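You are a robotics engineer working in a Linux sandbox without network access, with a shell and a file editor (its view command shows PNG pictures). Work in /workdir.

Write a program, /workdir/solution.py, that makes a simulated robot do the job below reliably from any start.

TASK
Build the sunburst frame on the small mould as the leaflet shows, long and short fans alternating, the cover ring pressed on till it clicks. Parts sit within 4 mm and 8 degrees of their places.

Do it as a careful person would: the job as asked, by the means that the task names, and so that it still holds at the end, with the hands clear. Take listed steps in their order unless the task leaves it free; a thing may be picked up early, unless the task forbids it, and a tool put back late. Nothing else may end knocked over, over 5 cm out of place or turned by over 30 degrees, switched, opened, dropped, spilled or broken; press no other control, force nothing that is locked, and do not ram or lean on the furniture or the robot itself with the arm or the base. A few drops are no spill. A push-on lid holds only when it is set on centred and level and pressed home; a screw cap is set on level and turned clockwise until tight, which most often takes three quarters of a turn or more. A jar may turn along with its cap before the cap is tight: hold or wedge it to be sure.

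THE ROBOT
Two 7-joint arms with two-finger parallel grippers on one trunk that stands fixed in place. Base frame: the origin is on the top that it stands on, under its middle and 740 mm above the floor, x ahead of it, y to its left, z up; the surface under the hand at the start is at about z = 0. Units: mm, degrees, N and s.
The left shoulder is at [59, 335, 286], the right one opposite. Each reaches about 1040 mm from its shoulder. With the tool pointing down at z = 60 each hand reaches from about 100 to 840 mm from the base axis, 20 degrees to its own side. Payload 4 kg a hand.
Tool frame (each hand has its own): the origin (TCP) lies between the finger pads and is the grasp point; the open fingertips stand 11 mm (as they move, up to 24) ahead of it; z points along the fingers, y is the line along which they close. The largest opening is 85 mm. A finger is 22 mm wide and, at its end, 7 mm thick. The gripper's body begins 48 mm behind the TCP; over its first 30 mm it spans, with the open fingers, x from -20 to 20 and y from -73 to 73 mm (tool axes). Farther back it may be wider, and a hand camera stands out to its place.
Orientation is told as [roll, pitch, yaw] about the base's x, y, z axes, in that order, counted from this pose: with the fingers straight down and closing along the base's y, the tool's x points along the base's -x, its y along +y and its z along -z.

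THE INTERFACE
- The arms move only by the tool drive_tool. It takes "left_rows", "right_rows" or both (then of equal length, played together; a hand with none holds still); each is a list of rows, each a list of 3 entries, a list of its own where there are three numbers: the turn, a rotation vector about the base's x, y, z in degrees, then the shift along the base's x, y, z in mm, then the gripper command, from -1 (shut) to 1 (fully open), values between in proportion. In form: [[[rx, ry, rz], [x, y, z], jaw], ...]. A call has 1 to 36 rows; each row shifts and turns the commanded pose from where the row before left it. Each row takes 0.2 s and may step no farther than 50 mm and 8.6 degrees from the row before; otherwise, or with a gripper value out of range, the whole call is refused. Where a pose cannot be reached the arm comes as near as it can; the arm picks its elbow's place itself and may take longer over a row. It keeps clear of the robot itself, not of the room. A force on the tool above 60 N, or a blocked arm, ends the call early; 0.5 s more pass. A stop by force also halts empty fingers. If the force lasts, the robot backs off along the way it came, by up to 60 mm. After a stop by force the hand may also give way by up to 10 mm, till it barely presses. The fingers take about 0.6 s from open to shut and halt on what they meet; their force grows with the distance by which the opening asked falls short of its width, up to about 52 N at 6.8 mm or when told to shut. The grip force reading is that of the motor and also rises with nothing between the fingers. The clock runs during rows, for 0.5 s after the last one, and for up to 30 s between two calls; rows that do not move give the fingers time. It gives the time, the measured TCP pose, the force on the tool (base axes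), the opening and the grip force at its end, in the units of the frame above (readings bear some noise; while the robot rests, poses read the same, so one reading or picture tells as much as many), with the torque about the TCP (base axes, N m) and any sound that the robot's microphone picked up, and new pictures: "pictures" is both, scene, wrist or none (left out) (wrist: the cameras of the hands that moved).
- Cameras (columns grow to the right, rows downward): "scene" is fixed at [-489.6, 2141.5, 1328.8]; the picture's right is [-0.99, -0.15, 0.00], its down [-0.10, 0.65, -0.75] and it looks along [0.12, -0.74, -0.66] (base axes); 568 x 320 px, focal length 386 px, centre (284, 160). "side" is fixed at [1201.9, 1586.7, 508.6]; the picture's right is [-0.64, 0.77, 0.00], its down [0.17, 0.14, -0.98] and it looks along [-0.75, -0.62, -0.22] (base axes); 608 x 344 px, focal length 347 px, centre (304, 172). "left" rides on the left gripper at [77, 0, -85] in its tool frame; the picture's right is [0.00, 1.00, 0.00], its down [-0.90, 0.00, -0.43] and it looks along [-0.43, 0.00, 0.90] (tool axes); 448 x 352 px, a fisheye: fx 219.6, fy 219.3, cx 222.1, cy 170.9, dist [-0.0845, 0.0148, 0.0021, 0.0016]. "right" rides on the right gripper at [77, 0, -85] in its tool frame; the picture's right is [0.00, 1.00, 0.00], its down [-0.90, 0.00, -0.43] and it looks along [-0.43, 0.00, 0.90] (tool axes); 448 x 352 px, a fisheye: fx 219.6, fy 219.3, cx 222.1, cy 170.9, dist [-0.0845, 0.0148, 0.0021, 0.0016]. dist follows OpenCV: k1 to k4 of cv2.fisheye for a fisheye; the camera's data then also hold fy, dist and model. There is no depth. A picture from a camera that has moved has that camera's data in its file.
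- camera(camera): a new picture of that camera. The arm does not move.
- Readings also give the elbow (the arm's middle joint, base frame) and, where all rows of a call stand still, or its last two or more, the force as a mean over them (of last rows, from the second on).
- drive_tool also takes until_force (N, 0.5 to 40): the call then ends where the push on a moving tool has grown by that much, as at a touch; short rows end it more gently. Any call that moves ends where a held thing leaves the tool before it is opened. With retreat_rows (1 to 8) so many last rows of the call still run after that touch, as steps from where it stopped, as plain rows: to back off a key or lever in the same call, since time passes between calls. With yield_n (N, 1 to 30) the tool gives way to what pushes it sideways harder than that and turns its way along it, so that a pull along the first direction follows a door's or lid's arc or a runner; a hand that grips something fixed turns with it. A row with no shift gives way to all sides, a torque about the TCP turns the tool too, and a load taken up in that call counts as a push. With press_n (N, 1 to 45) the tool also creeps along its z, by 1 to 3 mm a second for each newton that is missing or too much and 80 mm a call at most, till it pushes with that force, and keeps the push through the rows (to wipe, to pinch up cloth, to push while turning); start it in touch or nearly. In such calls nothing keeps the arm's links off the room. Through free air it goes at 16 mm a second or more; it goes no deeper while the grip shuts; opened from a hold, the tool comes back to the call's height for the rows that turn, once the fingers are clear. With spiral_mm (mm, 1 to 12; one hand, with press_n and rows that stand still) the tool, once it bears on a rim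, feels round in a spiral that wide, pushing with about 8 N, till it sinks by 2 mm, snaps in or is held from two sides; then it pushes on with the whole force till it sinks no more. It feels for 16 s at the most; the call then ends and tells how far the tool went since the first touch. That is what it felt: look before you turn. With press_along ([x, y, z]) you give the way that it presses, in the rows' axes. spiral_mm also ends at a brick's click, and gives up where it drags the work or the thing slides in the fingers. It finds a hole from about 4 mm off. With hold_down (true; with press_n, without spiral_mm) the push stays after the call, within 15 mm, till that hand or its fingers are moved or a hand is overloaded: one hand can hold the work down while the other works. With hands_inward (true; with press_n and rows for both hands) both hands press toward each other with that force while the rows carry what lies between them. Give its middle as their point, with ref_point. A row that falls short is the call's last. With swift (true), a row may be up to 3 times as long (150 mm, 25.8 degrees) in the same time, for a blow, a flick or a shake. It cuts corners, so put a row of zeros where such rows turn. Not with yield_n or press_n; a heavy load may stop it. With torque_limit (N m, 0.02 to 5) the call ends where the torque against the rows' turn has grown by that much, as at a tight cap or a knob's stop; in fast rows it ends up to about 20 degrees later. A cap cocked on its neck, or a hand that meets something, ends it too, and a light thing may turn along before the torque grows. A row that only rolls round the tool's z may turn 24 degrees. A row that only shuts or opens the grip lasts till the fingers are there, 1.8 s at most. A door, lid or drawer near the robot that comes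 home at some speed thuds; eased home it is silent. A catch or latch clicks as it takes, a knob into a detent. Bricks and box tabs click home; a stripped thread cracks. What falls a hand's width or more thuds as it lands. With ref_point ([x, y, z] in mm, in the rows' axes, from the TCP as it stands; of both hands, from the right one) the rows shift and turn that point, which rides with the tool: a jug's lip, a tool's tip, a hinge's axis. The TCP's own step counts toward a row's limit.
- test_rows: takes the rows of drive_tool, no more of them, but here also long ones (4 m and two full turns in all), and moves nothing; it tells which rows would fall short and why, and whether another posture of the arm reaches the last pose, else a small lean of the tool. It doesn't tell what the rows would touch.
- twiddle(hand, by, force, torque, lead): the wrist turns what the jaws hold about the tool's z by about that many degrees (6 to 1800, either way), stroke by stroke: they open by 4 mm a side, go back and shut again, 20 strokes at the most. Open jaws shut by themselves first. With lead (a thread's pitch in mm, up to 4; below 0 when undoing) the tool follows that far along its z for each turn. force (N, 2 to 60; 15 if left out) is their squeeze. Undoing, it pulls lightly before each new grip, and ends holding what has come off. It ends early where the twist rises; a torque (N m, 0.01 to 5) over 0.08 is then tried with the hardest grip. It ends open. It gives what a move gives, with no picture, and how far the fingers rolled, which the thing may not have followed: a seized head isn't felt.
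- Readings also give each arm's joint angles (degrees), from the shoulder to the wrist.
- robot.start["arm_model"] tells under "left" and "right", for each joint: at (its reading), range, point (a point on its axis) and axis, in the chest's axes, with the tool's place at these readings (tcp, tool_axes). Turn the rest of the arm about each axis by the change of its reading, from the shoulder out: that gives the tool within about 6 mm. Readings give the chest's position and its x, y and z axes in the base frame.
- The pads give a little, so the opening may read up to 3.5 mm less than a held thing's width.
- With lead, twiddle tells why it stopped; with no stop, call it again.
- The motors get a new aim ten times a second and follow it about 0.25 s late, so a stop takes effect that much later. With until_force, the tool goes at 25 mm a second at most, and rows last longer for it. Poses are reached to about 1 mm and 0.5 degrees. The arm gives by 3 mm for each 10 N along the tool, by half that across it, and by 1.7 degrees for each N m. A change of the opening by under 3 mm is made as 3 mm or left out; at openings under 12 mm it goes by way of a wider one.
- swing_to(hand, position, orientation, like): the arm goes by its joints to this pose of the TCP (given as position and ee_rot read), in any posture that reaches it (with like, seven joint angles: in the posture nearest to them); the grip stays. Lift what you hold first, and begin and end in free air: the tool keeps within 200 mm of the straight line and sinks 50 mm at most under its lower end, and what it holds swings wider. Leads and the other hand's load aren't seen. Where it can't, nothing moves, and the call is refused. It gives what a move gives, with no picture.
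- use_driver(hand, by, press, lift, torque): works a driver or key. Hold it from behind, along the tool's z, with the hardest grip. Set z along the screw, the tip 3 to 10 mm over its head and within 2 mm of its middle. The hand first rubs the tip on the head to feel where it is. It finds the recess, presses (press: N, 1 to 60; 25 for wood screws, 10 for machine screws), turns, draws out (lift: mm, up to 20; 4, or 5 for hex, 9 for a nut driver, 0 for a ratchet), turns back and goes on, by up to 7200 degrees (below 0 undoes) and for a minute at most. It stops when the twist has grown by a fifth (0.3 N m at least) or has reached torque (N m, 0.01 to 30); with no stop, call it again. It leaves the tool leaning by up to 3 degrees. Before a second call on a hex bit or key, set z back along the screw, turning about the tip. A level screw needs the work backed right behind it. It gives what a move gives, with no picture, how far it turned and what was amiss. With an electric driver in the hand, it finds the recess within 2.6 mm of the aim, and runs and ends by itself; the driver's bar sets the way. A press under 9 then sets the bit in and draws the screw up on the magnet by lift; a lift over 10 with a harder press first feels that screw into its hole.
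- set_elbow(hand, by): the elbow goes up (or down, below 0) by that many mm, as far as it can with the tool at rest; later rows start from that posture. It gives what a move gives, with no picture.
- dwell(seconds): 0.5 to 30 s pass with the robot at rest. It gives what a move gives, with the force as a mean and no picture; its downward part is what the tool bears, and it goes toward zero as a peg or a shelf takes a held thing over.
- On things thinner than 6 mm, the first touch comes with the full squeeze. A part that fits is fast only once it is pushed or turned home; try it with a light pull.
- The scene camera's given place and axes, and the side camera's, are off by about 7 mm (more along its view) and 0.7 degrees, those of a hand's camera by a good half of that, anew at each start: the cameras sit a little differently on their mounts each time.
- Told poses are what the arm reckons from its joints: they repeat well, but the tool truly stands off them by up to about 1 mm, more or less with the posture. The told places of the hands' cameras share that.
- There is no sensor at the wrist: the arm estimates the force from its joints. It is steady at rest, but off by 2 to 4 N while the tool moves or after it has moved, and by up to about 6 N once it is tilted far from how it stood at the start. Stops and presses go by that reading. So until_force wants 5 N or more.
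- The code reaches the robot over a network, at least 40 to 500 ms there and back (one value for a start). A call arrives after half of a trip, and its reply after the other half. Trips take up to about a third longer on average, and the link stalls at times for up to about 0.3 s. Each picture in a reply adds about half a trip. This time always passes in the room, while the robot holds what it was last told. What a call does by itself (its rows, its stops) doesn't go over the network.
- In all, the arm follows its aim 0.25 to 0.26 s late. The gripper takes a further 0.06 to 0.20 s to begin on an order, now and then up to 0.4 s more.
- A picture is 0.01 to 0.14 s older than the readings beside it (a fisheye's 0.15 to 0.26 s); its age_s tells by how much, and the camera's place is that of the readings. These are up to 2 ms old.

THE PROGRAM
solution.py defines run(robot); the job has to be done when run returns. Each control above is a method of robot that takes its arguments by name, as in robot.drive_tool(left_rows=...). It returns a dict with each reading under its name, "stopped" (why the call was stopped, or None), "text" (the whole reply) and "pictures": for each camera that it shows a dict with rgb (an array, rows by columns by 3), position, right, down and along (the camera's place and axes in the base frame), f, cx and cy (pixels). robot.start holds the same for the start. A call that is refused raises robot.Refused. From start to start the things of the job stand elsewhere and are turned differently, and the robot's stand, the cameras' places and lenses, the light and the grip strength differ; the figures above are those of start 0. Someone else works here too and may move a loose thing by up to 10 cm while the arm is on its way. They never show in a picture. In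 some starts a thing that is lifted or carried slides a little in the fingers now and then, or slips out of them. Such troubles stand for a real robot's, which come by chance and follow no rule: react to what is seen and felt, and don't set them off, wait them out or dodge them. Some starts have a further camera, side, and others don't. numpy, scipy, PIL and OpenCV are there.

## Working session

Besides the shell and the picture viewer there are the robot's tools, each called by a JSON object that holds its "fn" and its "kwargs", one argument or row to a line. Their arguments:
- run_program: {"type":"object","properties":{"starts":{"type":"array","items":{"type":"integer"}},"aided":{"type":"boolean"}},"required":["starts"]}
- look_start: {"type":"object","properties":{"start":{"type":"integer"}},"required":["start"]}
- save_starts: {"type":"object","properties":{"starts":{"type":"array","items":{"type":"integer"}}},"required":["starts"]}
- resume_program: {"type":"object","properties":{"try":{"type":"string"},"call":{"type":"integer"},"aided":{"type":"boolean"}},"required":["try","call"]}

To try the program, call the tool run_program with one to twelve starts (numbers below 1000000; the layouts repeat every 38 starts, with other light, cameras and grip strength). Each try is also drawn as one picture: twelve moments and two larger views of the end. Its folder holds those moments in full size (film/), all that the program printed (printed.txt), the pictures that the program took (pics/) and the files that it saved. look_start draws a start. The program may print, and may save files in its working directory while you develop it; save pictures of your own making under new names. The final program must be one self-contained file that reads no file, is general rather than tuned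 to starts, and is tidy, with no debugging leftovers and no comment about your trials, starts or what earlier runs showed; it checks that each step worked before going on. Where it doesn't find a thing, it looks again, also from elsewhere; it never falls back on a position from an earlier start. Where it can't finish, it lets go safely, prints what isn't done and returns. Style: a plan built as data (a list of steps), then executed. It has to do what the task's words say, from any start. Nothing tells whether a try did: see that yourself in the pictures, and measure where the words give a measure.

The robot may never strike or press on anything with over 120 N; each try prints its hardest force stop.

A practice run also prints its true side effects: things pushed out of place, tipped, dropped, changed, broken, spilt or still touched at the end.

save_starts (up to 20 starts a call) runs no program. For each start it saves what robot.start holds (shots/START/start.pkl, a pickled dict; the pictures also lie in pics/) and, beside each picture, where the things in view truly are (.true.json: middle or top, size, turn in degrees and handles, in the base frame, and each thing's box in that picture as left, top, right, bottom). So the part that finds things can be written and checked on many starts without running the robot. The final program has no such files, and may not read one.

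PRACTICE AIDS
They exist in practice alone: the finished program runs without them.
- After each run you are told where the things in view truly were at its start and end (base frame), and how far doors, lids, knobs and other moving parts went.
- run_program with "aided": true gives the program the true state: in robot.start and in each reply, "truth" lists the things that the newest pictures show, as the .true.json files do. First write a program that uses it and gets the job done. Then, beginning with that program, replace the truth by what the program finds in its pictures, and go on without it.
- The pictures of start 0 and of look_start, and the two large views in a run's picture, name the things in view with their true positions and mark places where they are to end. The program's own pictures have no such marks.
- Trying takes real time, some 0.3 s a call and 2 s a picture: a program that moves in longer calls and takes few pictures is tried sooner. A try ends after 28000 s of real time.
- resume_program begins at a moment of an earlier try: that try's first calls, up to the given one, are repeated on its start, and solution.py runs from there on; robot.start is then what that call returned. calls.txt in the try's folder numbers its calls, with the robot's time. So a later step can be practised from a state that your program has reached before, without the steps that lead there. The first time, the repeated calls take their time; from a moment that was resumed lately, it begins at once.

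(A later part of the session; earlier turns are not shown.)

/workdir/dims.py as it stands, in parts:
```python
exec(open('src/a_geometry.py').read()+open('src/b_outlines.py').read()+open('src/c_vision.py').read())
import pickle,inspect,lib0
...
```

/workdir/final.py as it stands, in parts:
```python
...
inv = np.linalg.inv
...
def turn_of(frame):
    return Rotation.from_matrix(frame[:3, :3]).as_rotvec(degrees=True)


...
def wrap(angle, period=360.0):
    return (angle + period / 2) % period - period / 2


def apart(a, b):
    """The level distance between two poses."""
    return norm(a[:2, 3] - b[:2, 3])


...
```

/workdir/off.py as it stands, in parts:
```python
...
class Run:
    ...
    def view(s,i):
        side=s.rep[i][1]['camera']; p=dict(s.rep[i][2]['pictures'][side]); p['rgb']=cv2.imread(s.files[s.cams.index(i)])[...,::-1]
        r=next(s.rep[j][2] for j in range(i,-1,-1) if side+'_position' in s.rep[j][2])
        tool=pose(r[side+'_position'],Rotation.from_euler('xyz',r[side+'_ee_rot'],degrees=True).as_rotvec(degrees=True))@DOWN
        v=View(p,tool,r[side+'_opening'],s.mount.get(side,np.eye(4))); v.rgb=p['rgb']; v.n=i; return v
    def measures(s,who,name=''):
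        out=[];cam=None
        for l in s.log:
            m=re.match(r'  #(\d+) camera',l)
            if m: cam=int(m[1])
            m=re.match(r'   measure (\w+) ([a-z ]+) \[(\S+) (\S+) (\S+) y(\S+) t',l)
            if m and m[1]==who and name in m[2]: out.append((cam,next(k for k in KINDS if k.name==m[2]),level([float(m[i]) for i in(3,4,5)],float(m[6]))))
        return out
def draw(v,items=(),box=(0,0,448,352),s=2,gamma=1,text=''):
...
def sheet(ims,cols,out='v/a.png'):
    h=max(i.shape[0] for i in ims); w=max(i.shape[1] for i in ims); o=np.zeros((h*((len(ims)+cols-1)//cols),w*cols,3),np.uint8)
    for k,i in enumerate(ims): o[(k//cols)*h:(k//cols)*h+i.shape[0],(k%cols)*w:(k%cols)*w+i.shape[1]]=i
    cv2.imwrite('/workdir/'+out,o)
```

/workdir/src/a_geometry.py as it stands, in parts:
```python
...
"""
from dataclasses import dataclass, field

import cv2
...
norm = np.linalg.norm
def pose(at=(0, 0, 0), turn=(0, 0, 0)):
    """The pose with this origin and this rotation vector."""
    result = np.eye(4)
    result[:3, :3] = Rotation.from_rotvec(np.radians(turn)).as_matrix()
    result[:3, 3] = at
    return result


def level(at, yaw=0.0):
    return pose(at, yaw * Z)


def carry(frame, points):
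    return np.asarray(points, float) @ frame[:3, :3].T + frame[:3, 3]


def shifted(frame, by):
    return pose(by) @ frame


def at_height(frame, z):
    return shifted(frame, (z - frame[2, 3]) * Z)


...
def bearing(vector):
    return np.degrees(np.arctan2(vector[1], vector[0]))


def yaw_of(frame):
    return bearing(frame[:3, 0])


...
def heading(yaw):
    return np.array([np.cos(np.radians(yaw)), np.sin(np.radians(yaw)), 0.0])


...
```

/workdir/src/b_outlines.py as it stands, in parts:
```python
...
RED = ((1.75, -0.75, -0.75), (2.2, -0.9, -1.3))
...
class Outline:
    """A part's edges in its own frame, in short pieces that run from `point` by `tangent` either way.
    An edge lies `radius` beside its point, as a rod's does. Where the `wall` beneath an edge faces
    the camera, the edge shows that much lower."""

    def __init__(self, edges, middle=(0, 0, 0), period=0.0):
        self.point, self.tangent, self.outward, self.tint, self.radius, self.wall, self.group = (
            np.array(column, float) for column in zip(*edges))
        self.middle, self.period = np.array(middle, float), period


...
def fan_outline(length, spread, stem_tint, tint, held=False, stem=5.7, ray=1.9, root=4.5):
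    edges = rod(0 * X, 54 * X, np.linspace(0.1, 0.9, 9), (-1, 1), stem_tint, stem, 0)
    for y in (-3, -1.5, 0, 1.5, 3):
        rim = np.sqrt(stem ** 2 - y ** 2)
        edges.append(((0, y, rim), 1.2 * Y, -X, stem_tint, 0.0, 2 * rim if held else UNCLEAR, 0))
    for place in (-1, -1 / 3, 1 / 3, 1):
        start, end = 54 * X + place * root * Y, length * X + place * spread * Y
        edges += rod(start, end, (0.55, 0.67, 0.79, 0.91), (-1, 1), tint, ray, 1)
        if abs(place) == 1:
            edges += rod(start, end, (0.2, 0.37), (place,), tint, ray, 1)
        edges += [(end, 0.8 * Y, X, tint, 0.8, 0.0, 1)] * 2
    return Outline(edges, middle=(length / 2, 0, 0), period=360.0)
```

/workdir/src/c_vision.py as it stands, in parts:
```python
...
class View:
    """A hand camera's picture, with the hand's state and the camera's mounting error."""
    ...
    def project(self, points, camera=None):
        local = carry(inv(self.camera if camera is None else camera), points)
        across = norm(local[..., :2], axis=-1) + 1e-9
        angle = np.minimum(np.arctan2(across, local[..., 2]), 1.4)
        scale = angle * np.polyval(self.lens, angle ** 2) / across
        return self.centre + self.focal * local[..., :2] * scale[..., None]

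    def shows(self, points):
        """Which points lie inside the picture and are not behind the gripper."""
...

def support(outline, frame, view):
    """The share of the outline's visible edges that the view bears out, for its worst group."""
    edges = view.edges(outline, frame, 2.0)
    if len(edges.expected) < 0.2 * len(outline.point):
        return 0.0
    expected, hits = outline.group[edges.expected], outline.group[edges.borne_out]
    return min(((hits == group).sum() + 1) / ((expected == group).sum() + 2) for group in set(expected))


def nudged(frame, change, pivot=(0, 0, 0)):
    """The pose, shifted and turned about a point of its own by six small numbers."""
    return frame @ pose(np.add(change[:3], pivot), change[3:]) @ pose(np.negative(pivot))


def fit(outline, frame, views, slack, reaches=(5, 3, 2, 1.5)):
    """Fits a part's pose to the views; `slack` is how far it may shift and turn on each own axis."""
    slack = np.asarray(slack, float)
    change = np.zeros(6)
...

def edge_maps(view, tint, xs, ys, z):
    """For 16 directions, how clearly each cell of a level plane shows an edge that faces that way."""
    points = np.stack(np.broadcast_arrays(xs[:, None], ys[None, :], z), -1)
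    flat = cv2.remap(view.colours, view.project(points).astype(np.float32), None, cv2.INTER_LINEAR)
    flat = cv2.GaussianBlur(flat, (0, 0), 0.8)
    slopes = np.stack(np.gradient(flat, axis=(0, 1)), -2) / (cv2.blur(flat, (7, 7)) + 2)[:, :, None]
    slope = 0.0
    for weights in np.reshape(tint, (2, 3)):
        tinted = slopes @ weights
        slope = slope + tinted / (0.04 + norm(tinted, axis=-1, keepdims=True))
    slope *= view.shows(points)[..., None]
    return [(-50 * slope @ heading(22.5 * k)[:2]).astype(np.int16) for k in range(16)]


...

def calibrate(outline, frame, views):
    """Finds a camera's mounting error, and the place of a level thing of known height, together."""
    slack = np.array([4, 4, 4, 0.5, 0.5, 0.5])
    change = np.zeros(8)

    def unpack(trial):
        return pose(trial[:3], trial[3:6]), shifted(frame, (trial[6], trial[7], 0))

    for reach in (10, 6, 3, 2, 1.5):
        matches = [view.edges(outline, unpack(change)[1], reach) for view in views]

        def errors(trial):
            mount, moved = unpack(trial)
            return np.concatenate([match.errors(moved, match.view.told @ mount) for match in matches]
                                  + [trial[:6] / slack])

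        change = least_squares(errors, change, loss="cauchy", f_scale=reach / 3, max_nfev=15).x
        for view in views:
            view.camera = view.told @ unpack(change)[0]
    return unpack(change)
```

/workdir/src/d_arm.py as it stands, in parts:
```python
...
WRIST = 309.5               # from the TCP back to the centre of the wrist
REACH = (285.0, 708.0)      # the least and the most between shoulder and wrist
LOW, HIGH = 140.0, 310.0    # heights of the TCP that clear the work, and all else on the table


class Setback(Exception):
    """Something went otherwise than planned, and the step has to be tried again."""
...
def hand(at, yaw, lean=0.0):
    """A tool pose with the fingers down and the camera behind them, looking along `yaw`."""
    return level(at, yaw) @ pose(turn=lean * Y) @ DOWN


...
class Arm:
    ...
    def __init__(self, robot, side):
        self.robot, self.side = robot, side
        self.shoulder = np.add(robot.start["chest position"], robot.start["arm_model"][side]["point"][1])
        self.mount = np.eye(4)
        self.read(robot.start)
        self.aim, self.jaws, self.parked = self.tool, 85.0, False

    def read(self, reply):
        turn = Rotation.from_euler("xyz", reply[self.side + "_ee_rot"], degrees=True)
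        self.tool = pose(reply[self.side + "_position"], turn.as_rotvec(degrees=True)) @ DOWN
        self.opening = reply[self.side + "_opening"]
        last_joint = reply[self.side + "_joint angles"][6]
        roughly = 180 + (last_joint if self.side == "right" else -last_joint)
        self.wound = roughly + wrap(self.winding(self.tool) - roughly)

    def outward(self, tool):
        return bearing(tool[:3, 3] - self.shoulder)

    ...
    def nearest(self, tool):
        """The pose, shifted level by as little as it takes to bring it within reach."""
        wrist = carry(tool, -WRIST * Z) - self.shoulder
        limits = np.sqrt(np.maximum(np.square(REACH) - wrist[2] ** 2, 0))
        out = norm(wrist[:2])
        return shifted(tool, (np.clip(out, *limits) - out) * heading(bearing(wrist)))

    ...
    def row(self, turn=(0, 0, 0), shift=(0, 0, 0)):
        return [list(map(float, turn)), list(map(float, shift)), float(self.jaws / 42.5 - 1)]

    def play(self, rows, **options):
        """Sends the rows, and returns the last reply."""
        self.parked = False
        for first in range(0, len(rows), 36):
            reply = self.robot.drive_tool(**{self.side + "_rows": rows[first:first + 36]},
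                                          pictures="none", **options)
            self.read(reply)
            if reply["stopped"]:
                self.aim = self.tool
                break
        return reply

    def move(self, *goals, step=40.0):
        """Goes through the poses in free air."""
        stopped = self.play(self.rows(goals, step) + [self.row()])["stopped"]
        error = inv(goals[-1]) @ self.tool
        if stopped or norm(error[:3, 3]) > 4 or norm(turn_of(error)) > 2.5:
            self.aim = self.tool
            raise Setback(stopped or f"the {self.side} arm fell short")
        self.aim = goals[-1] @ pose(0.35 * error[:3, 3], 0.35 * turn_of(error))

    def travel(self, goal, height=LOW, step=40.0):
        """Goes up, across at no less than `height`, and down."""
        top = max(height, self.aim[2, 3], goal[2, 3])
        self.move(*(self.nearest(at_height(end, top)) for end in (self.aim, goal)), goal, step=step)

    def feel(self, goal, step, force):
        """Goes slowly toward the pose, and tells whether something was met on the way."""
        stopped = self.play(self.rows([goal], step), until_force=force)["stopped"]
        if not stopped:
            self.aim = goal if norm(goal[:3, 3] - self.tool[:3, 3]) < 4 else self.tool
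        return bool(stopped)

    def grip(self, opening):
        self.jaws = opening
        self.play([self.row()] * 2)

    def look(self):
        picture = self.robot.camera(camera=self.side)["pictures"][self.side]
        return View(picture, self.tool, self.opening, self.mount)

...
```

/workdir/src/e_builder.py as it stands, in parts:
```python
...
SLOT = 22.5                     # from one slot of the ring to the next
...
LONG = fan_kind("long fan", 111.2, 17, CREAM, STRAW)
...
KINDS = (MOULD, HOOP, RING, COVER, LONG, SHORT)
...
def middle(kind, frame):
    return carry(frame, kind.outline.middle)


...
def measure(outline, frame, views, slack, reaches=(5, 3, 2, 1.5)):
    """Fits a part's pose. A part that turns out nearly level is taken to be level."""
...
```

View /workdir/v/a.png

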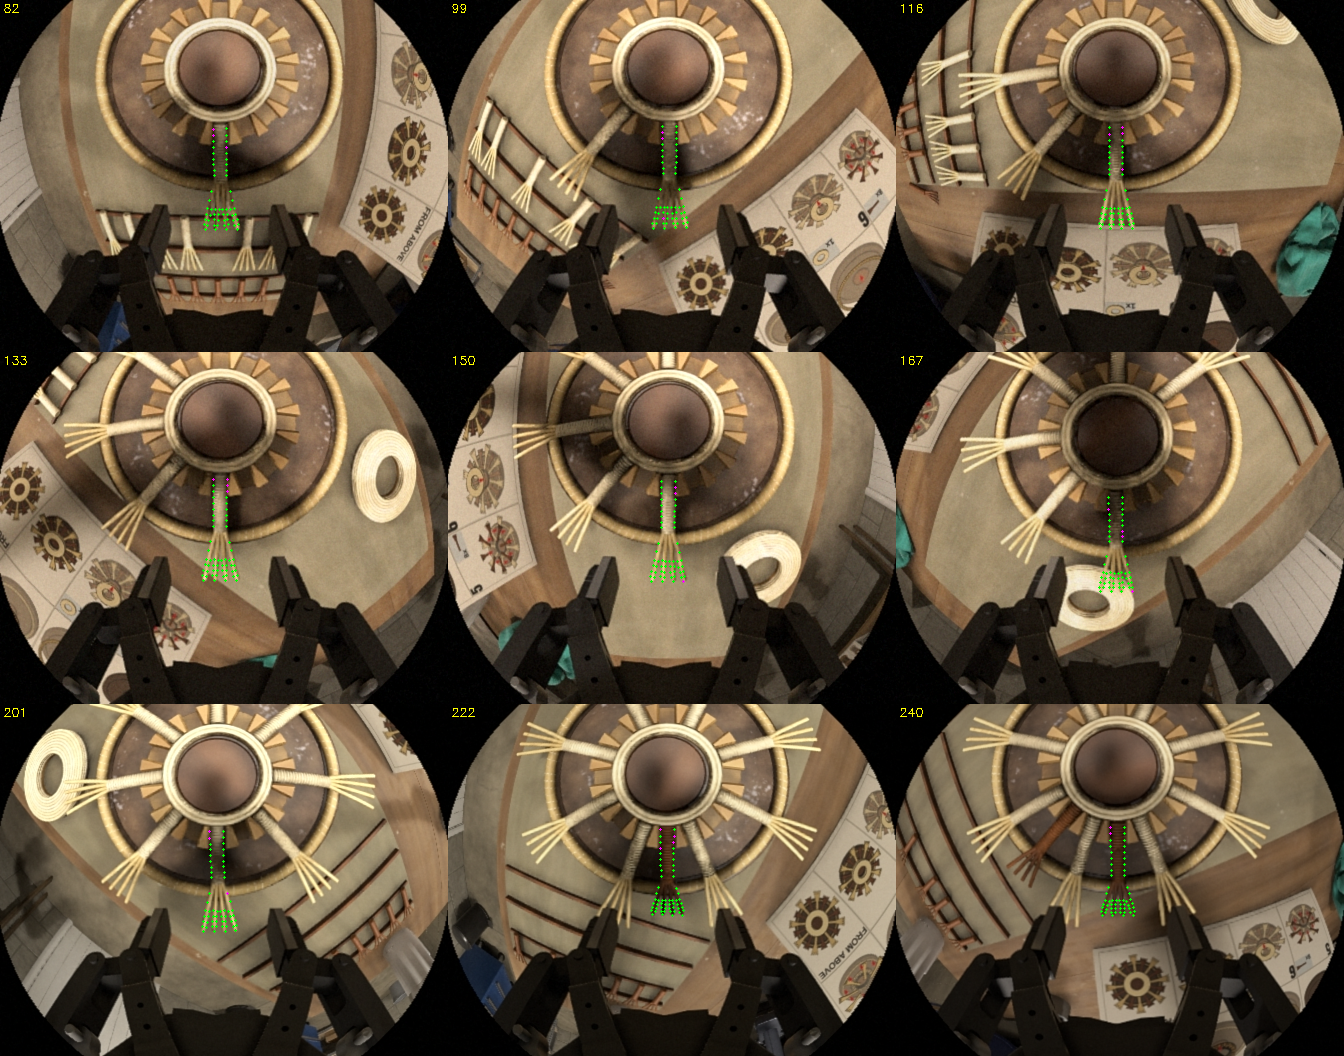

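```bash
cd /workdir && cp -r src src_old1 && python3 - <<'E'
import re
def sub(f, a, b):
    s=open(f).read(); assert s.count(a)==1,(f,a,s.count(a)); open(f,'w').write(s.replace(a,b))
A,B,C,D='src/a_geometry.py','src/b_outlines.py','src/c_vision.py','src/d_arm.py'
sub(A,"from dataclasses import dataclass, field\n","from contextlib import suppress\nfrom dataclasses import dataclass\nfrom functools import lru_cache\n")
sub(B,'''    the camera, the edge shows that much lower."""

    def __init__(self, edges, middle=(0, 0, 0), period=0.0):
        self.point, self.tangent, self.outward, self.tint, self.radius, self.wall, self.group = (
            np.array(column, float) for column in zip(*edges))
        self.middle, self.period = np.array(middle, float), period
''','''    the camera, the edge shows that much lower. The part looks the same when turned by its `period`.
    At its `core` points it is either `red` or pale."""

    def __init__(self, edges, middle=(0, 0, 0), period=0.0, core=(), red=False):
        self.point, self.tangent, self.outward, self.tint, self.radius, self.wall, self.group = (
            np.array(column, float) for column in zip(*edges))
        self.middle, self.period = np.array(middle, float), period
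        self.core, self.red = np.reshape(core, (-1, 3)), red

    def attitudes(self, tilts):
        """The ways in which the part may be turned, if it tilts by one of these angles."""
        for yaw in np.arange(0, self.period or 1, 3.0):
            yield level((0, 0, 0), yaw)
            for tilt in tilts:
                for axis in (yaw + 90, yaw - 90) if self.period == 360 else range(0, 360, 30):
                    yield pose(turn=tilt * heading(axis)) @ level((0, 0, 0), yaw)
''')
sub(B,"    return Outline(edges, middle=(length / 2, 0, 0), period=360.0)","    return Outline(edges, (length / 2, 0, 0), 360.0, [(x, 0, stem / 2) for x in range(10, 50, 4)], tint is RED)")
s=open(C).read()
i,j=s.index('def support('),s.index('def nudged(')
s=s[:i]+'''def support(outline, frame, view):
    """How well the view bears out the outline's edges and its colour, from 0 to 1."""
    edges = view.edges(outline, frame, 2.0)
    if len(edges.expected) < 0.2 * len(outline.point):
        return 0.0
    expected, hits = outline.group[edges.expected], outline.group[edges.borne_out]
    shares = [((hits == group).sum() + 1) / ((expected == group).sum() + 2) for group in set(expected)]
    result = np.prod(shares) ** (1 / len(shares))
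    core = carry(frame, outline.core)
    columns, rows = np.rint(view.project(core[view.shows(core)])).astype(int).T
    if len(rows):
        redness = np.median(view.colours[rows, columns, 0] / view.colours[rows, columns, 1])
        result *= np.clip((redness - 1.13 if outline.red else 1.5 - redness) / 0.2, 0, 1)
    return result


'''+s[j:]
i,j=s.index('def edge_maps('),s.index('def calibrate(')
s=s[:i]+'''def slopes(view, tint, points):
    """How clearly, and toward which side, the tint rises at each point of a level grid."""
    flat = cv2.remap(view.colours, view.project(points).astype(np.float32), None, cv2.INTER_LINEAR)
    flat = cv2.GaussianBlur(flat, (0, 0), 0.8)
    rises = np.stack(np.gradient(flat, axis=(0, 1)), -2) / (cv2.blur(flat, (7, 7)) + 2)[:, :, None]
    tinted = [rises @ weights for weights in np.reshape(tint, (2, 3))]
    return sum(rise / (0.04 + norm(rise, axis=-1, keepdims=True)) for rise in tinted) * view.shows(points)[..., None]


def spot(outline, views, around, half, heights, tilts, most):
    """The poses within `half` of a place at which the views together look most like the outline."""
    cell = np.clip((views[0].camera[2, 3] - np.mean(heights)) / 170, 1.2, 2.0)
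    offsets = outline.point + outline.outward * outline.radius[:, None] - outline.middle
    tints = [tuple(tint.flat) for tint in outline.tint]
    rim, size = int(norm(offsets, axis=1).max() / cell) + 2, 2 * int(half / cell)
    xs, ys = (around[i] + cell * (np.arange(size + 2 * rim) - rim - size / 2) for i in (0, 1))

    @lru_cache(maxsize=None)
    def layer(tint, z):
        """For 16 directions, how clearly each cell at this height shows an edge that faces that way."""
        grid = np.stack(np.broadcast_arrays(xs[:, None], ys[None, :], z), -1)
        slope = np.mean([slopes(view, tint, grid) for view in views], 0)
        return [(-50 * slope @ heading(22.5 * k)[:2]).astype(np.int16) for k in range(16)]

    frames = [at_height(attitude, z) for attitude in outline.attitudes(tilts) for z in heights]
    best, which = np.zeros((size, size), np.int16), np.zeros((size, size), int)
    for number, frame in enumerate(frames):
        points = carry(frame, offsets)
        if points[:, 2].min() < 0 or points[:, 2].max() > 120:
            continue
        cells = (np.rint(points[:, :2] / cell).astype(int) + rim).tolist()
        ways = (np.rint(bearing(frame[:3, :3] @ outline.outward.T) / 22.5).astype(int) % 16).tolist()
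        score = np.zeros_like(best)
        for tint, z, way, (i, j) in zip(tints, (points[:, 2] // 5 * 5 + 2.5).tolist(), ways, cells):
            score += layer(tint, z)[way][i:i + size, j:j + size]
        which[score > best] = number
        best = np.maximum(best, score)
    peaks = np.argwhere((best == maximum_filter(best, int(24 / cell))) & (best > 14 * len(offsets)))
    return [shifted(frames[which[i, j]], (xs[i + rim], ys[j + rim], 0)) @ pose(-outline.middle)
            for i, j in sorted(peaks, key=lambda peak: -best[tuple(peak)])[:most]]


'''+s[j:]
open(C,'w').write(s)
E
cat > t2.py <<'E'
from off import *
import time
for a in [(9,1),(11,0),(11,4),(11,7),(11,28)]:
    r=Run(*a); r.mount={}; views=[r.view(n) for n in r.cams[:2]]; print(a)
    for k in KINDS:
        t=time.time(); fs=spot(k.outline,views,(520,0),380,k.rests,(),20 if k.is_fan else 3); t=time.time()-t
        fs=[measure(k.outline,f,views,(5,5,5,0,0,3)) for f in fs]
        o=[(min(support(k.outline,f,v) for v in views),f) for f in fs]
        print('  ',k.name,f'{t:.1f}s',len(fs),' '.join(f'{s:.2f}[{f[0,3]:.0f} {f[1,3]:.0f} {f[2,3]:.0f} {yaw_of(f):.0f}]' for s,f in o if s>.2))
E
python3 t2.py; python3 ev2.py
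```

```text
(9, 1)
   mould 0.4s 3 0.90[558 -18 61 0] 0.20[387 -353 59 0]
   hoop 0.2s 1 0.83[532 -345 0 0]
   slotted ring 0.3s 1 0.96[531 -341 10 -0]
   cover ring 0.2s 3 0.32[475 234 9 0] 0.42[322 -173 10 0] 0.31[605 235 8 0]
   long fan 1.1s 20 0.83[646 163 22 87] 0.91[518 166 22 87] 0.84[561 165 22 86] 0.91[432 167 24 86] 0.87[476 165 22 87] 0.91[606 166 24 94] 0.41[494 -384 7 92] 0.57[412 -322 6 -77] 0.47[412 -370 8 77] 0.38[582 -373 11 113] 0.36[575 -354 21 111] 0.34[571 -385 7 89] 0.41[490 -372 24 85] 0.20[478 228 22 -92] 0.25[434 229 19 -91] 0.20[605 227 21 -91] 0.51[414 -333 17 66] 0.40[572 -318 23 161] 0.47[459 -247 22 18] 0.22[520 221 21 -91]
   short fan 0.8s 20 0.56[435 302 23 90] 0.57[478 302 23 90] 0.59[520 302 23 90] 0.57[562 301 24 90] 0.62[605 300 24 90] 0.46[478 307 20 1] 0.44[435 308 20 1] 0.50[605 307 21 179] 0.40[481 -375 17 90] 0.41[472 -317 6 -80] 0.37[474 -350 19 66] 0.42[568 -279 25 -75] 0.46[588 -309 21 -100] 0.43[647 306 21 175] 0.42[590 -321 8 -99] 0.36[590 -349 20 117] 0.31[586 -327 21 136] 0.40[418 224 20 10] 0.39[437 357 22 -94] 0.35[571 -291 13 -173]
(11, 0)
   mould 0.4s 3 0.76[449 -69 53 0]
   hoop 0.2s 1 0.86[426 -385 4 0]
   slotted ring 0.3s 1 0.92[422 -389 6 0]
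   cover ring 0.1s 3 0.94[579 -257 3 0] 0.30[227 -55 9 0] 0.22[582 181 4 0]
   long fan 1.0s 20 0.77[580 107 21 93] 0.84[532 115 8 86] 0.82[492 115 10 93] 0.79[454 109 21 93] 0.80[621 113 9 93] 0.69[413 108 21 93] 0.70[370 109 22 92] 0.49[301 -412 5 78] 0.44[366 -415 11 63] 0.44[458 -432 9 96] 0.35[448 -425 20 70] 0.35[463 -414 22 96] 0.49[369 -374 10 17] 0.29[628 296 21 -69] 0.46[645 257 24 -180] 0.49[469 309 8 -75] 0.49[527 292 23 -96] 0.50[435 -278 9 -28] 0.48[514 260 22 -1]
   short fan 0.7s 20 0.61[620 253 8 90] 0.56[620 243 22 90] 0.63[577 253 9 90] 0.66[579 243 22 90] 0.50[537 244 22 90] 0.54[492 253 9 90] 0.56[454 244 21 90] 0.56[406 254 9 90] 0.56[363 255 9 90] 0.39[399 -333 6 -124] 0.37[360 -382 8 42] 0.31[361 -381 8 44] 0.26[535 260 7 1] 0.26[492 260 7 0] 0.26[471 -413 20 90] 0.56[319 255 9 89] 0.59[330 245 23 89]
(11, 4)
   mould 0.4s 2 0.89[556 -18 60 0] 0.20[318 47 61 0]
   hoop 0.2s 1 0.89[532 -339 6 0]
   slotted ring 0.3s 3 0.98[530 -340 12 0] 0.22[597 209 12 14] 0.32[462 -319 8 4]
   cover ring 0.1s 3 0.98[687 -205 13 0] 0.33[686 235 7 0] 0.30[641 235 5 0]
   long fan 1.0s 20 0.81[431 163 20 93] 0.80[641 162 20 87] 0.77[684 162 20 87] 0.84[556 165 22 87] 0.86[729 167 21 94] 0.84[598 162 20 87] 0.80[517 165 23 94] 0.80[474 164 21 93] 0.47[416 -357 20 77] 0.51[409 -372 6 79] 0.37[478 -371 9 69] 0.41[488 -318 23 19] 0.52[409 -325 8 -76] 0.23[597 243 8 -86] 0.48[566 -392 7 91] 0.38[484 -389 9 86]
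   short fan 0.7s 20 0.59[600 299 24 90] 0.59[558 299 23 90] 0.52[516 298 23 90] 0.59[643 308 7 91] 0.59[687 311 11 91] 0.57[684 299 24 91] 0.52[473 298 22 90] 0.61[408 402 23 -106] 0.69[730 312 12 90] 0.50[473 300 23 6] 0.45[387 377 11 -4] 0.43[685 303 23 178] 0.38[728 307 20 179] 0.47[393 366 22 -4] 0.38[589 -305 23 -101] 0.41[515 304 21 2] 0.31[588 -321 9 -101] 0.38[471 -358 21 70] 0.42[643 303 23 179] 0.35[465 -376 6 74]
(11, 7)
   mould 0.3s 3 0.79[556 -17 65 0]
   hoop 0.2s 2 0.98[528 -340 15 0] 0.38[578 340 16 0]
   slotted ring 0.3s 1 0.92[528 -341 14 0]
   cover ring 0.1s 3 0.95[686 -205 16 0] 0.32[687 237 10 0] 0.29[603 238 8 0]
   long fan 1.0s 20 0.66[470 168 23 90] 0.77[684 169 23 87] 0.69[514 168 24 90] 0.72[641 169 23 87] 0.73[729 169 24 93] 0.77[598 169 23 87] 0.73[555 168 22 87] 0.70[424 170 21 86] 0.51[409 322 22 -1] 0.46[408 -373 10 82] 0.38[563 -388 8 91] 0.37[550 -401 7 69] 0.37[550 -399 7 69] 0.46[520 -283 22 -121] 0.36[486 -324 22 30] 0.41[490 372 7 -77] 0.57[406 -326 8 -78] 0.49[412 -313 21 -77] 0.42[518 -299 6 -124] 0.33[414 28 20 -97]
   short fan 0.8s 20 0.54[555 316 8 90] 0.57[644 316 10 90] 0.57[643 304 22 90] 0.50[557 304 23 90] 0.54[600 303 21 91] 0.52[510 314 6 91] 0.49[513 301 18 91] 0.54[689 314 7 91] 0.57[465 315 8 91] 0.51[422 358 21 -134] 0.27[467 -361 22 70] 0.59[732 315 10 91] 0.22[728 313 21 180] 0.31[587 -308 24 -101] 0.23[576 -381 22 87] 0.21[471 311 21 1] 0.25[480 -305 8 -101] 0.21[570 -283 24 -171] 0.23[514 312 21 1]
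(11, 28)
   mould 0.4s 3 0.80[475 28 57 0] 0.24[384 -220 65 0]
   hoop 0.2s 1 0.98[682 -219 8 0]
   slotted ring 0.3s 1 0.98[682 -219 7 -0]
   cover ring 0.1s 3 0.97[699 -12 9 0] 0.46[429 -316 9 0] 0.37[392 297 9 0]
   long fan 1.0s 20 0.85[440 248 23 138] 0.80[469 277 24 138] 0.88[409 215 23 131] 0.72[262 69 22 137] 0.48[380 188 24 138] 0.54[250 73 11 138] 0.30[726 -231 19 110] 0.29[649 -257 8 96] 0.38[609 -316 7 120] 0.52[628 -331 8 129] 0.26[722 -198 22 156] 0.29[640 -209 14 -76] 0.29[660 -268 8 113] 0.36[722 -256 6 87] 0.23[705 -267 8 59] 0.32[344 223 24 -45] 0.34[677 -275 8 134] 0.60[569 -270 7 -41]
   short fan 0.7s 20 0.63[355 335 16 138] 0.40[376 373 23 -138] 0.59[323 305 17 136] 0.24[651 -270 22 114] 0.25[633 -254 24 91] 0.35[735 -273 8 89] 0.40[744 -195 8 -101] 0.28[741 -234 22 110] 0.27[655 -291 10 111] 0.26[342 345 21 46] 0.24[711 -160 8 -67] 0.27[618 -234 23 -35] 0.21[692 -281 22 50] 0.25[667 -279 25 27] 0.23[719 -267 23 177] 0.24[644 -267 26 4]
hoop find 6 [0.87 0.87 0.91 0.98 0.98]
hoop held 5 [0.69 0.7  0.72 0.8  0.81]
long fan find 51 [0.49 0.92 0.96 0.97 0.97]
long fan held 49 [0.27 0.61 0.86 0.92 0.93]
long fan neg 117 [0.   0.   0.17 0.29 0.37]
long fan own dx 33 [-1.95 -1.39 -0.42  1.87  2.38]
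long fan own dy 33 [-0.82 -0.78 -0.01  0.54  0.84]
long fan own dz 33 [-0.86 -0.38  0.15  1.08  1.55]
long fan own sup 33 [0.77 0.8  0.89 0.96 0.96]
long fan side dx 97 [-1.79 -1.1   0.44  2.34  3.27]
long fan side dy 97 [-2.21 -0.97  0.03  0.76  1.59]
long fan side dz 97 [-0.95 -0.65  0.01  0.7   1.07]
long fan side sup 97 [0.73 0.77 0.94 0.96 0.96]
mould track 5 [0.63 0.69 0.94 0.98 0.98]
short fan find 12 [0.09 0.54 0.95 0.96 0.97]
short fan held 10 [0.73 0.74 0.79 0.89 0.9 ]
short fan neg 161 [0.   0.   0.05 0.19 0.27]
short fan own dx 10 [-1.6  -0.94  0.48  1.4   1.67]
short fan own dy 10 [-1.76 -1.24 -0.02  0.52  0.65]
short fan own dz 10 [-0.56 -0.53  0.04  0.63  0.68]
short fan own sup 10 [0.58 0.63 0.85 0.88 0.88]
short fan side dx 17 [-1.35 -0.31  0.21  1.12  1.24]
short fan side dy 17 [-0.99 -0.77  0.1   1.71  1.72]
short fan side dz 17 [-0.33 -0.29  0.22  0.81  0.92]
short fan side sup 17 [0.8  0.8  0.89 0.95 0.96]
slotted ring find 8 [0.95 0.95 0.96 0.97 0.98]
slotted ring held 5 [0.83 0.83 0.86 0.91 0.92]
slotted ring track 37 [0.88 0.89 0.94 0.99 0.99]
```

```bash
cd /workdir && cat > t3.py <<'E'
from off import *
r=Run(9,1); r.mount={}; views=[r.view(n) for n in r.cams[:2]]; k=LONG
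fs=spot(k.outline,views,(520,0),380,k.rests,(),20)[:6]
for f in fs:
    print(f[:3,3].round(1),round(yaw_of(f),1),end=' | ')
    for g in (f,level(middle(k,f),90)@pose(-k.outline.middle)):
        h=measure(k.outline,g,views,(5,5,5,0,0,3)); print(h[:3,3].round(1),round(yaw_of(h),1),[round(support(k.outline,h,v),2) for v in views],end=' | ')
    print()
for v in views:
    print([round(yaw_of(f)) for f in spot(k.outline,[v],(520,0),380,k.rests,(),20)[:6]])
xs,ys=400+np.arange(300)*1.,140+np.arange(300)*1.
ims=[]
for v in views:
    g=np.stack(np.broadcast_arrays(xs[:,None],ys[None,:],22.),-1); im=cv2.remap(v.rgb[...,::-1].copy(),v.project(g).astype(np.float32),None,cv2.INTER_CUBIC); ims.append(cv2.resize(im,None,fx=2,fy=2))
sheet(ims,2)
E
python3 t3.py
```

```text
[647.1 162.5  22. ] 87.0 | [646.2 163.5  22.1] 86.5 [np.float64(0.9), np.float64(0.83)] | [646.3 163.4  22.2] 86.6 [np.float64(0.89), np.float64(0.83)] | 
[519.1 164.5  22. ] 87.0 | [518.3 166.4  21.8] 86.6 [np.float64(0.91), np.float64(0.92)] | [518.4 165.6  21.8] 86.7 [np.float64(0.91), np.float64(0.87)] | 
[561.1 164.5  22. ] 87.0 | [560.8 164.9  21.5] 86.4 [np.float64(0.84), np.float64(0.92)] | [561.  165.1  21.3] 86.5 [np.float64(0.84), np.float64(0.92)] | 
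[433.1 164.5  22. ] 87.0 | [432.5 166.8  23.8] 86.0 [np.float64(0.91), np.float64(0.94)] | [432.6 167.2  23.6] 86.1 [np.float64(0.91), np.float64(0.93)] | 
[477.1 164.5  22. ] 87.0 | [475.7 164.5  21.8] 86.6 [np.float64(0.92), np.float64(0.87)] | [475.8 164.5  21.7] 86.7 [np.float64(0.92), np.float64(0.87)] | 
[604.9 164.5  22. ] 93.0 | [606.1 166.3  23.7] 93.5 [np.float64(0.92), np.float64(0.91)] | [606.  166.1  23. ] 93.3 [np.float64(0.92), np.float64(0.9)] | 
[87, 87, 93, 93, 93, 93]
[87, 87, 87, 93, 87, 87]
```

View /workdir/v/a.png

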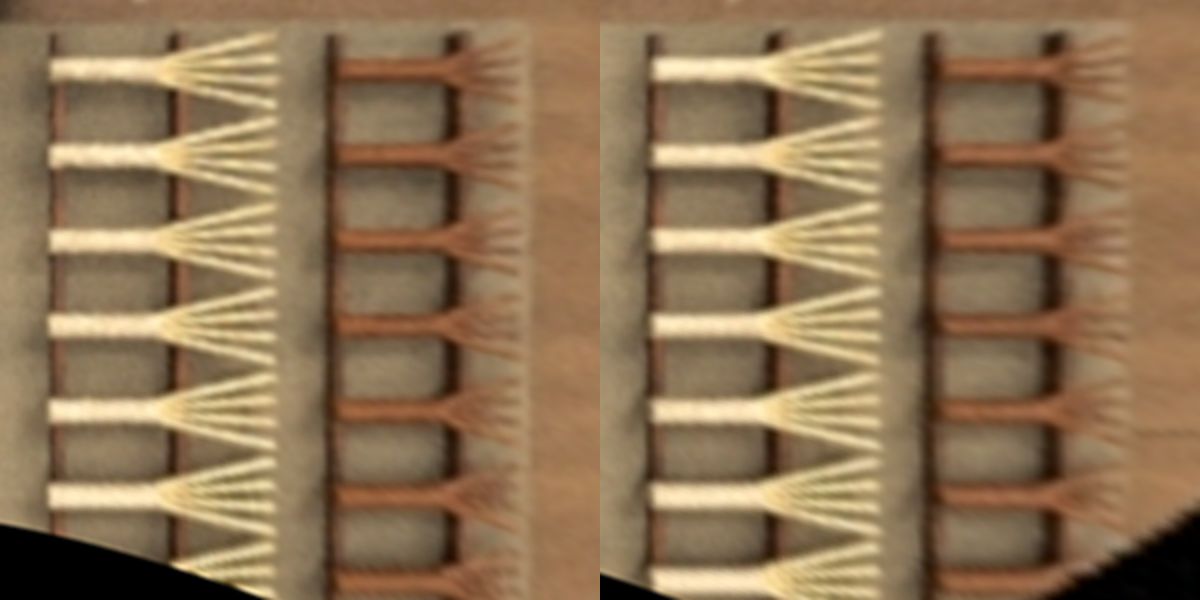

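```bash
cd /workdir && cat > t4.py <<'E'
from off import *
import time
RUNS=[Run(*a) for a in [(9,1),(11,0),(11,4),(11,7),(11,28)]]
SV=[];CK=[];HD=[];FD=[]
for r in RUNS:
    T={n:f for n,k,f in r.measures('track')}; seen=[]
    for n,k,f in r.measures('sits','long fan')+r.measures('check','long fan'):
        if n not in T: continue
        ring=T[n]; a=yaw_of(ring)+SLOT*round(wrap(yaw_of(f)-yaw_of(ring))/SLOT)
        if any(abs(wrap(a-b))<8 for b in seen): continue
        seen.append(a); CK.append((r.view(n),at_height(level(ring[:3,3]+45.3*heading(a),a),68)))
    HD+=[(r.view(n),f) for n,k,f in r.measures('put','long fan')][:6]
    FD+=[(r.view(r.cams[r.cams.index(n)-1]),f) for n,k,f in r.measures('find','long fan') if abs(f[2,3]-22)<1][:8:2]
    m=r.mount; r.mount={}; SV.append(([r.view(n) for n in r.cams[:2]],135 if '28' in r.dir else 90)); r.mount=m
def q(x): return np.percentile(x,[0,5,50,95,100]).round(2)
for tint in eval(sys.argv[1]):
    o=fan_outline(111.2,17,CREAM,tint); oh=fan_outline(111.2,17,CREAM,tint,held=True); print(tint)
    y=[];s=[];oth=[]
    for views,yaw in SV:
        fs=[measure(o,f,views,(5,5,5,0,0,3)) for f in spot(o,views,(520,0),380,(22,9),(),10)]
        for i,f in enumerate(fs):
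            u=min(support(o,f,v) for v in views)
            if i<3: y.append(wrap(yaw_of(f)-yaw)); s.append(u)
            elif abs(wrap(yaw_of(f)-yaw))>6 or f[1,3]<-100: oth.append(u)
    print('  survey yaw',q(y),'sup',q(s),'other',q(oth))
    for name,data,oo,sl in (('check',CK,o,(3,1,1.5,1,1,1.5)),('held',HD,oh,(2,.1,1,0,2,.1)),('far',FD,o,(5,5,3,2,2,3))):
        gs=[measure(oo,f,[v],sl) for v,f in data]; print('  ',name,q([support(oo,g,v) for g,(v,f) in zip(gs,data)]),'yaw',q([wrap(yaw_of(g)-yaw_of(f)) for g,(v,f) in zip(gs,data)]))
    e=[]
    for v,f in FD:
        for d in ((4,0,0,0,0,3),(0,4,0,0,0,-3),(-4,-4,0,0,0,0),(0,0,0,0,0,4),(0,6,0,0,0,0)):
            g=measure(o,nudged(f,np.array(d,float),o.middle),[v],(5,5,3,2,2,3),(12,6,3,2)); e.append(abs(wrap(yaw_of(g)-yaw_of(f)))+abs((inv(f)@g)[1,3]))
    print('   capture',q(e),np.mean(np.array(e)>2).round(2))
E
python3 t4.py "[STRAW,CREAM,((0,1.25,-.25),(1.5,1.5,-3)),((0,1.25,-.25),(.75,1.5,-2)),((0,1.25,-.25),(.5,1.5,-1.5)),((0,1,0),(1,1,-1.6)),((0,1.25,-.25),(0,1.25,-.25))]"
```

```text
((0.5, 1.25, -1.0), (1.5, 1.5, -3.0))
  survey yaw [-3.97 -3.86 -3.14  3.24  3.31] sup [0.66 0.68 0.81 0.89 0.91] other [0.29 0.3  0.46 0.53 0.57]
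   check [0.77 0.8  0.89 0.96 0.96] yaw [-0.59 -0.51  0.07  1.1   1.22]
   held [0.27 0.59 0.81 0.92 0.93] yaw [-0.04 -0.03 -0.01  0.04  0.05]
   far [0.   0.41 0.97 0.97 0.97] yaw [-0.47 -0.42 -0.07  0.21  0.25]
   capture [ 0.14  0.15  0.76  8.92 11.08] 0.25
((-0.5, 2.0, -0.5), (-2.5, 2.5, 0.0))
  survey yaw [-0.49 -0.42 -0.21  0.1   0.21] sup [0.73 0.76 0.93 0.95 0.95] other [0.13 0.13 0.45 0.52 0.52]
   check [0.49 0.5  0.82 0.93 0.96] yaw [-0.87 -0.59  0.01  1.18  3.09]
   held [0.19 0.24 0.49 0.84 0.92] yaw [-0.04 -0.04 -0.01  0.04  0.06]
   far [0.   0.4  0.97 0.97 0.97] yaw [-0.41 -0.34 -0.01  0.27  0.28]
   capture [ 0.1   0.1   0.72  9.2  10.49] 0.23
((0, 1.25, -0.25), (1.5, 1.5, -3))
  survey yaw [-3.46 -1.4  -0.16  0.03  0.22] sup [0.75 0.78 0.86 0.95 0.95] other [0.2  0.25 0.47 0.77 0.79]
   check [0.77 0.81 0.88 0.96 0.96] yaw [-0.59 -0.52 -0.03  1.08  1.23]
   held [0.27 0.59 0.82 0.92 0.93] yaw [-0.04 -0.03 -0.01  0.04  0.05]
   far [0.   0.42 0.97 0.97 0.97] yaw [-0.41 -0.34 -0.01  0.26  0.27]
   capture [ 0.1   0.1   0.72  8.92 10.14] 0.23
((0, 1.25, -0.25), (0.75, 1.5, -2))
  survey yaw [-0.5  -0.42 -0.15  0.1   0.23] sup [0.76 0.77 0.94 0.95 0.95] other [0.13 0.14 0.5  0.55 0.56]
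   check [0.77 0.81 0.91 0.96 0.96] yaw [-0.6  -0.58 -0.02  1.07  1.21]
   held [0.27 0.55 0.81 0.92 0.93] yaw [-0.03 -0.03 -0.01  0.04  0.06]
   far [0.   0.4  0.97 0.97 0.97] yaw [-0.41 -0.34 -0.01  0.26  0.27]
   capture [ 0.1   0.11  0.72  9.13 10.34] 0.24
((0, 1.25, -0.25), (0.5, 1.5, -1.5))
  survey yaw [-0.5  -0.41 -0.15  0.1   0.23] sup [0.75 0.78 0.93 0.95 0.95] other [0.13 0.2  0.45 0.53 0.55]
   check [0.57 0.7  0.87 0.96 0.96] yaw [-0.6  -0.53  0.    1.15  1.22]
   held [0.19 0.25 0.72 0.89 0.9 ] yaw [-0.05 -0.04 -0.02  0.04  0.06]
   far [0.   0.43 0.97 0.97 0.97] yaw [-0.41 -0.34 -0.01  0.26  0.27]
   capture [0.07 0.1  0.72 8.96 9.84] 0.23
((0, 1, 0), (1, 1, -1.6))
  survey yaw [-0.5  -0.41 -0.15  0.11  0.24] sup [0.79 0.79 0.94 0.95 0.95] other [0.13 0.2  0.5  0.56 0.58]
   check [0.66 0.75 0.88 0.96 0.96] yaw [-0.6  -0.52 -0.07  1.1   1.25]
   held [0.27 0.42 0.77 0.92 0.93] yaw [-0.05 -0.03 -0.02  0.03  0.06]
   far [0.   0.4  0.97 0.97 0.97] yaw [-0.4  -0.32  0.    0.27  0.27]
   capture [0.09 0.1  0.7  9.04 9.89] 0.23
((0, 1.25, -0.25), (0, 1.25, -0.25))
  survey yaw [-0.5  -0.41 -0.18  0.1   0.23] sup [0.75 0.78 0.93 0.95 0.95] other [0.4  0.41 0.47 0.54 0.58]
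   check [0.48 0.49 0.82 0.93 0.96] yaw [-0.86 -0.6   0.01  1.18  3.01]
   held [0.19 0.24 0.45 0.84 0.92] yaw [-0.05 -0.04 -0.01  0.04  0.06]
   far [0.   0.4  0.97 0.97 0.97] yaw [-0.41 -0.34 -0.01  0.26  0.27]
   capture [ 0.1   0.1   0.72  9.2  10.44] 0.24
```

```bash
cd /workdir && sed -i 's/^STRAW = .*/STRAW = ((0.0, 1.25, -0.25), (0.75, 1.5, -2.0))/' src/b_outlines.py && cat > t5.py <<'E'
from off import *
from collections import defaultdict
D=defaultdict(list); ims=[]
def q(x): return np.percentile(x,[0,5,25,50,95,100]).round(2)
for a in [(9,1),(11,0),(11,4),(11,7),(11,28)]:
    r=Run(*a); yaw=135 if a[1]==28 else 90; done=set()
    for n,k,f in r.measures('find'):
        v=r.view(n)
        if v.tool[2,3]-f[2,3]<90: v=r.view(r.cams[r.cams.index(n)-1])
        if v.n in done or abs(f[2,3]-k.rests[0])>3: continue
        done.add(v.n)
        if k is LONG and len(done)%2: continue
        fs=[measure(k.outline,g,[v],(5,5,5,0,0,3)) for g in spot(k.outline,[v],middle(k,f),130,k.rests,(),12 if k.is_fan else 3)]
        for g in fs:
            s=support(k.outline,g,v); d=inv(f)@g
            good=(abs(wrap(yaw_of(g)-yaw))<2 and abs(d[0,3])<8 and abs(wrap(d[1,3],42.6))<3) if k.is_fan else apart(f,g)<10
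            D[k.name+(' good' if good else ' bad')].append(s)
            if good and k.is_fan: D[k.name+' z'].append(g[2,3])
            if not good and s>.5: ims.append((s,draw(v,[(k.outline,g)],s=1,text=f'{a} {k.name} {s:.2f} z{g[2,3]:.0f}')))
for k in sorted(D): print(k,len(D[k]),q(D[k]))
ims.sort(key=lambda x:-x[0]); print(len(ims)); sheet([i for _,i in ims[:9]],3)
E
python3 t5.py
```

```text
hoop good 5 [0.96 0.97 0.98 0.98 0.98 0.98]
long fan bad 171 [0.11 0.13 0.32 0.4  0.56 0.95]
long fan good 57 [0.77 0.79 0.93 0.97 0.97 0.97]
long fan z 57 [19.16 20.13 20.66 20.93 21.38 21.52]
short fan bad 93 [0.   0.05 0.14 0.19 0.45 0.51]
short fan good 39 [0.87 0.88 0.92 0.95 0.97 0.97]
short fan z 39 [19.18 19.5  19.87 20.19 20.84 20.95]
slotted ring good 5 [0.95 0.95 0.96 0.97 0.97 0.97]
26
```

View /workdir/v/a.png

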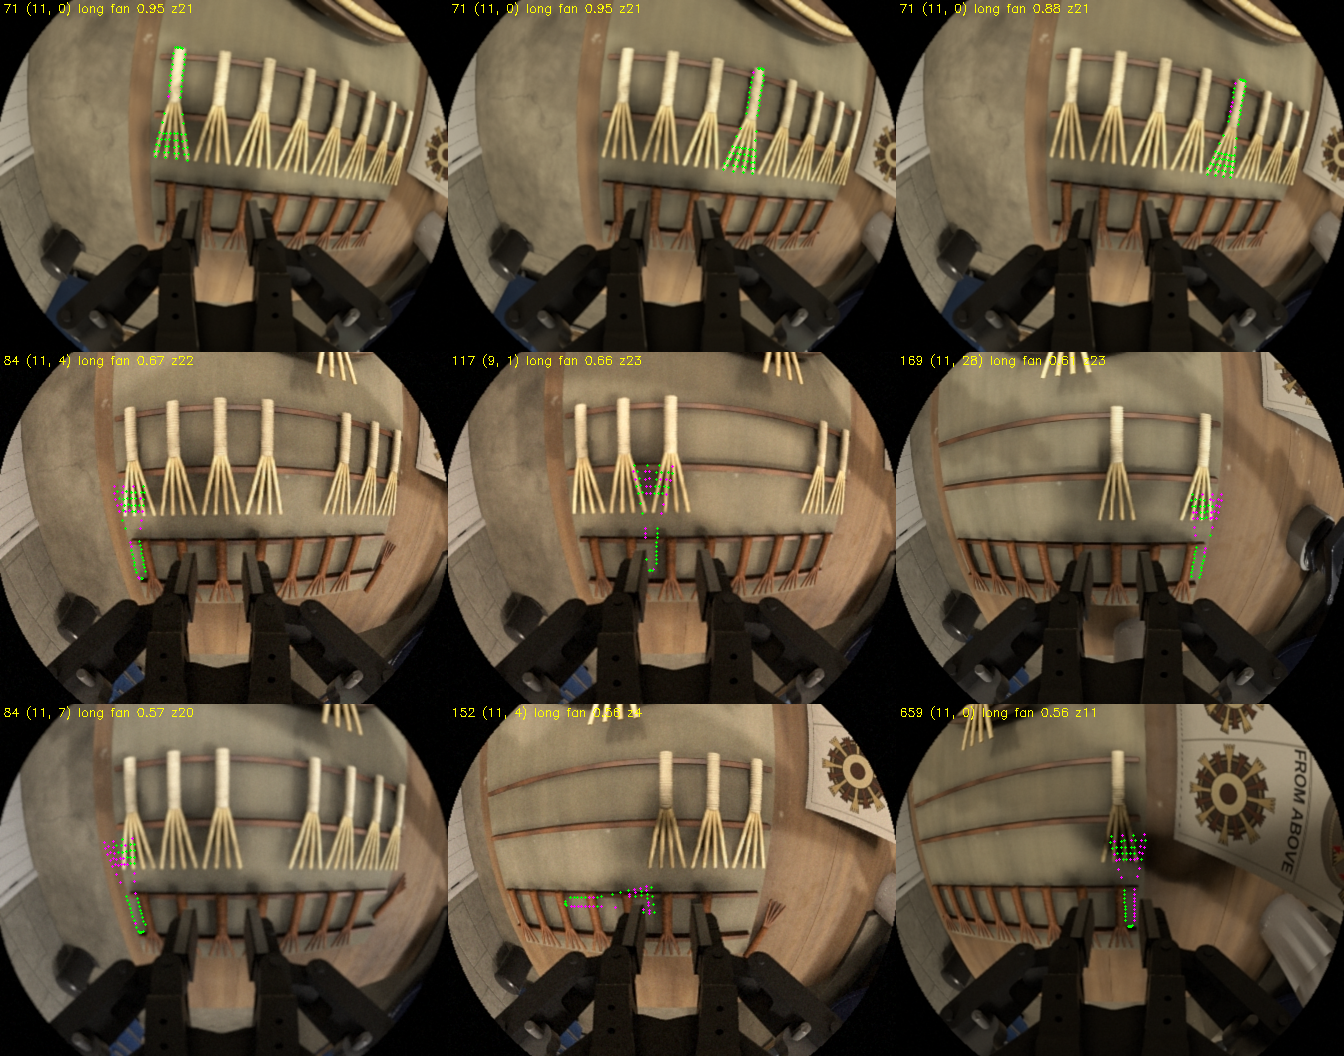

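```bash
cd /workdir && python3 - <<'E'
def sub(f, a, b):
    s=open(f).read(); assert s.count(a)==1,(f,a,s.count(a)); open(f,'w').write(s.replace(a,b))
D='src/d_arm.py'
sub(D,'''LOW, HIGH = 140.0, 310.0    # heights of the TCP that clear the work, and all else on the table
''','''KEEP_OFF = 230.0            # the least between the TCP and the axis of the other arm's foot
LOW, HIGH = 130.0, 310.0    # heights of the TCP that clear the work, and all else on the table
''')
sub(D,'''        self.shoulder = np.add(robot.start["chest position"], robot.start["arm_model"][side]["point"][1])
        self.mount = np.eye(4)
''','''        self.shoulder, self.neighbour = (
            np.add(robot.start["chest position"], robot.start["arm_model"][name]["point"][1])
            for name in (side, "right" if side == "left" else "left"))
        self.mount, self.calibrated, self.sounds = np.eye(4), False, 0
''')
sub(D,'''        wrist = carry(tool, -WRIST * Z) - self.shoulder
''','''        away = (tool[:3, 3] - self.neighbour)[:2]
        tool = shifted(tool, max(0.0, KEEP_OFF - norm(away)) * heading(bearing(away)))
        wrist = carry(tool, -WRIST * Z) - self.shoulder
''')
s=open(D).read(); i=s.index('    def play(')
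s=s[:i]+'''    def play(self, rows, **options):
        """Sends the rows. Returns why they were stopped, if they were."""
        self.parked = False
        for first in range(0, len(rows), 36):
            reply = self.robot.drive_tool(**{self.side + "_rows": rows[first:first + 36]},
                                          pictures="none", **options)
            self.read(reply)
            self.sounds += "heard" in reply
            if reply["stopped"]:
                self.aim = self.tool
                return reply["stopped"]
        return None

    def is_at(self, goal):
        error = inv(goal) @ self.tool
        return norm(error[:3, 3]) < 4 and norm(turn_of(error)) < 2.5

    def move(self, *goals, step=40.0):
        """Goes through the poses in free air, and tells whether the last one was reached."""
        stopped = self.play(self.rows(goals, step) + [self.row()])
        if stopped:
            raise Setback(stopped)
        arrived, error = self.is_at(goals[-1]), inv(goals[-1]) @ self.tool
        self.aim = goals[-1] @ pose(0.35 * error[:3, 3], 0.35 * turn_of(error)) if arrived else self.tool
        return arrived

    def travel(self, goal, height=LOW, step=40.0):
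        """Goes up, across at no less than `height`, and down."""
        top = max(height, self.aim[2, 3], goal[2, 3])
        return self.move(*(self.nearest(at_height(end, top)) for end in (self.aim, goal)), goal, step=step)

    def feel(self, goal, step, force):
        """Goes slowly toward the pose, till something is met."""
        if not self.play(self.rows([goal], step), until_force=force):
            self.aim = goal if self.is_at(goal) else self.tool

    def grip(self, opening):
        self.jaws = opening
        self.play([self.row()] * 2)

    def look(self):
        picture = self.robot.camera(camera=self.side)["pictures"][self.side]
        return View(picture, self.tool, self.opening, self.mount)

    def look_at(self, aimed, distance, ahead, aside=0.0):
        """A view from that far back along a tool pose which has its TCP on the thing to be seen."""
        self.travel(self.nearest(aimed @ pose((-ahead, aside, -distance))))
        return self.look()

    def park(self):
        if not self.parked:
            aside = np.sign(self.shoulder[1]) * 150
            self.parked = self.travel(hand((self.shoulder[0] + 300, self.shoulder[1] + aside, HIGH), 180))


'''
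open(D,'w').write(s)
E
grep -h "heard" runs/0{09,10,11}*/log.txt | cut -c1-330
```

```text
  #43 t714 r n12 press_n=30 [558.6, -18.0, 102.7] [0.2, 0.1, -157.4] Fz 0.5 op 80.0 stopped in row 6 (right hand): the held thing left the tool; the commanded pose is now the meas {'heard': 'snap', 'stopped in row 6 (right hand)': 'the held thing left the tool; the commanded pose is now the measured one'}
```

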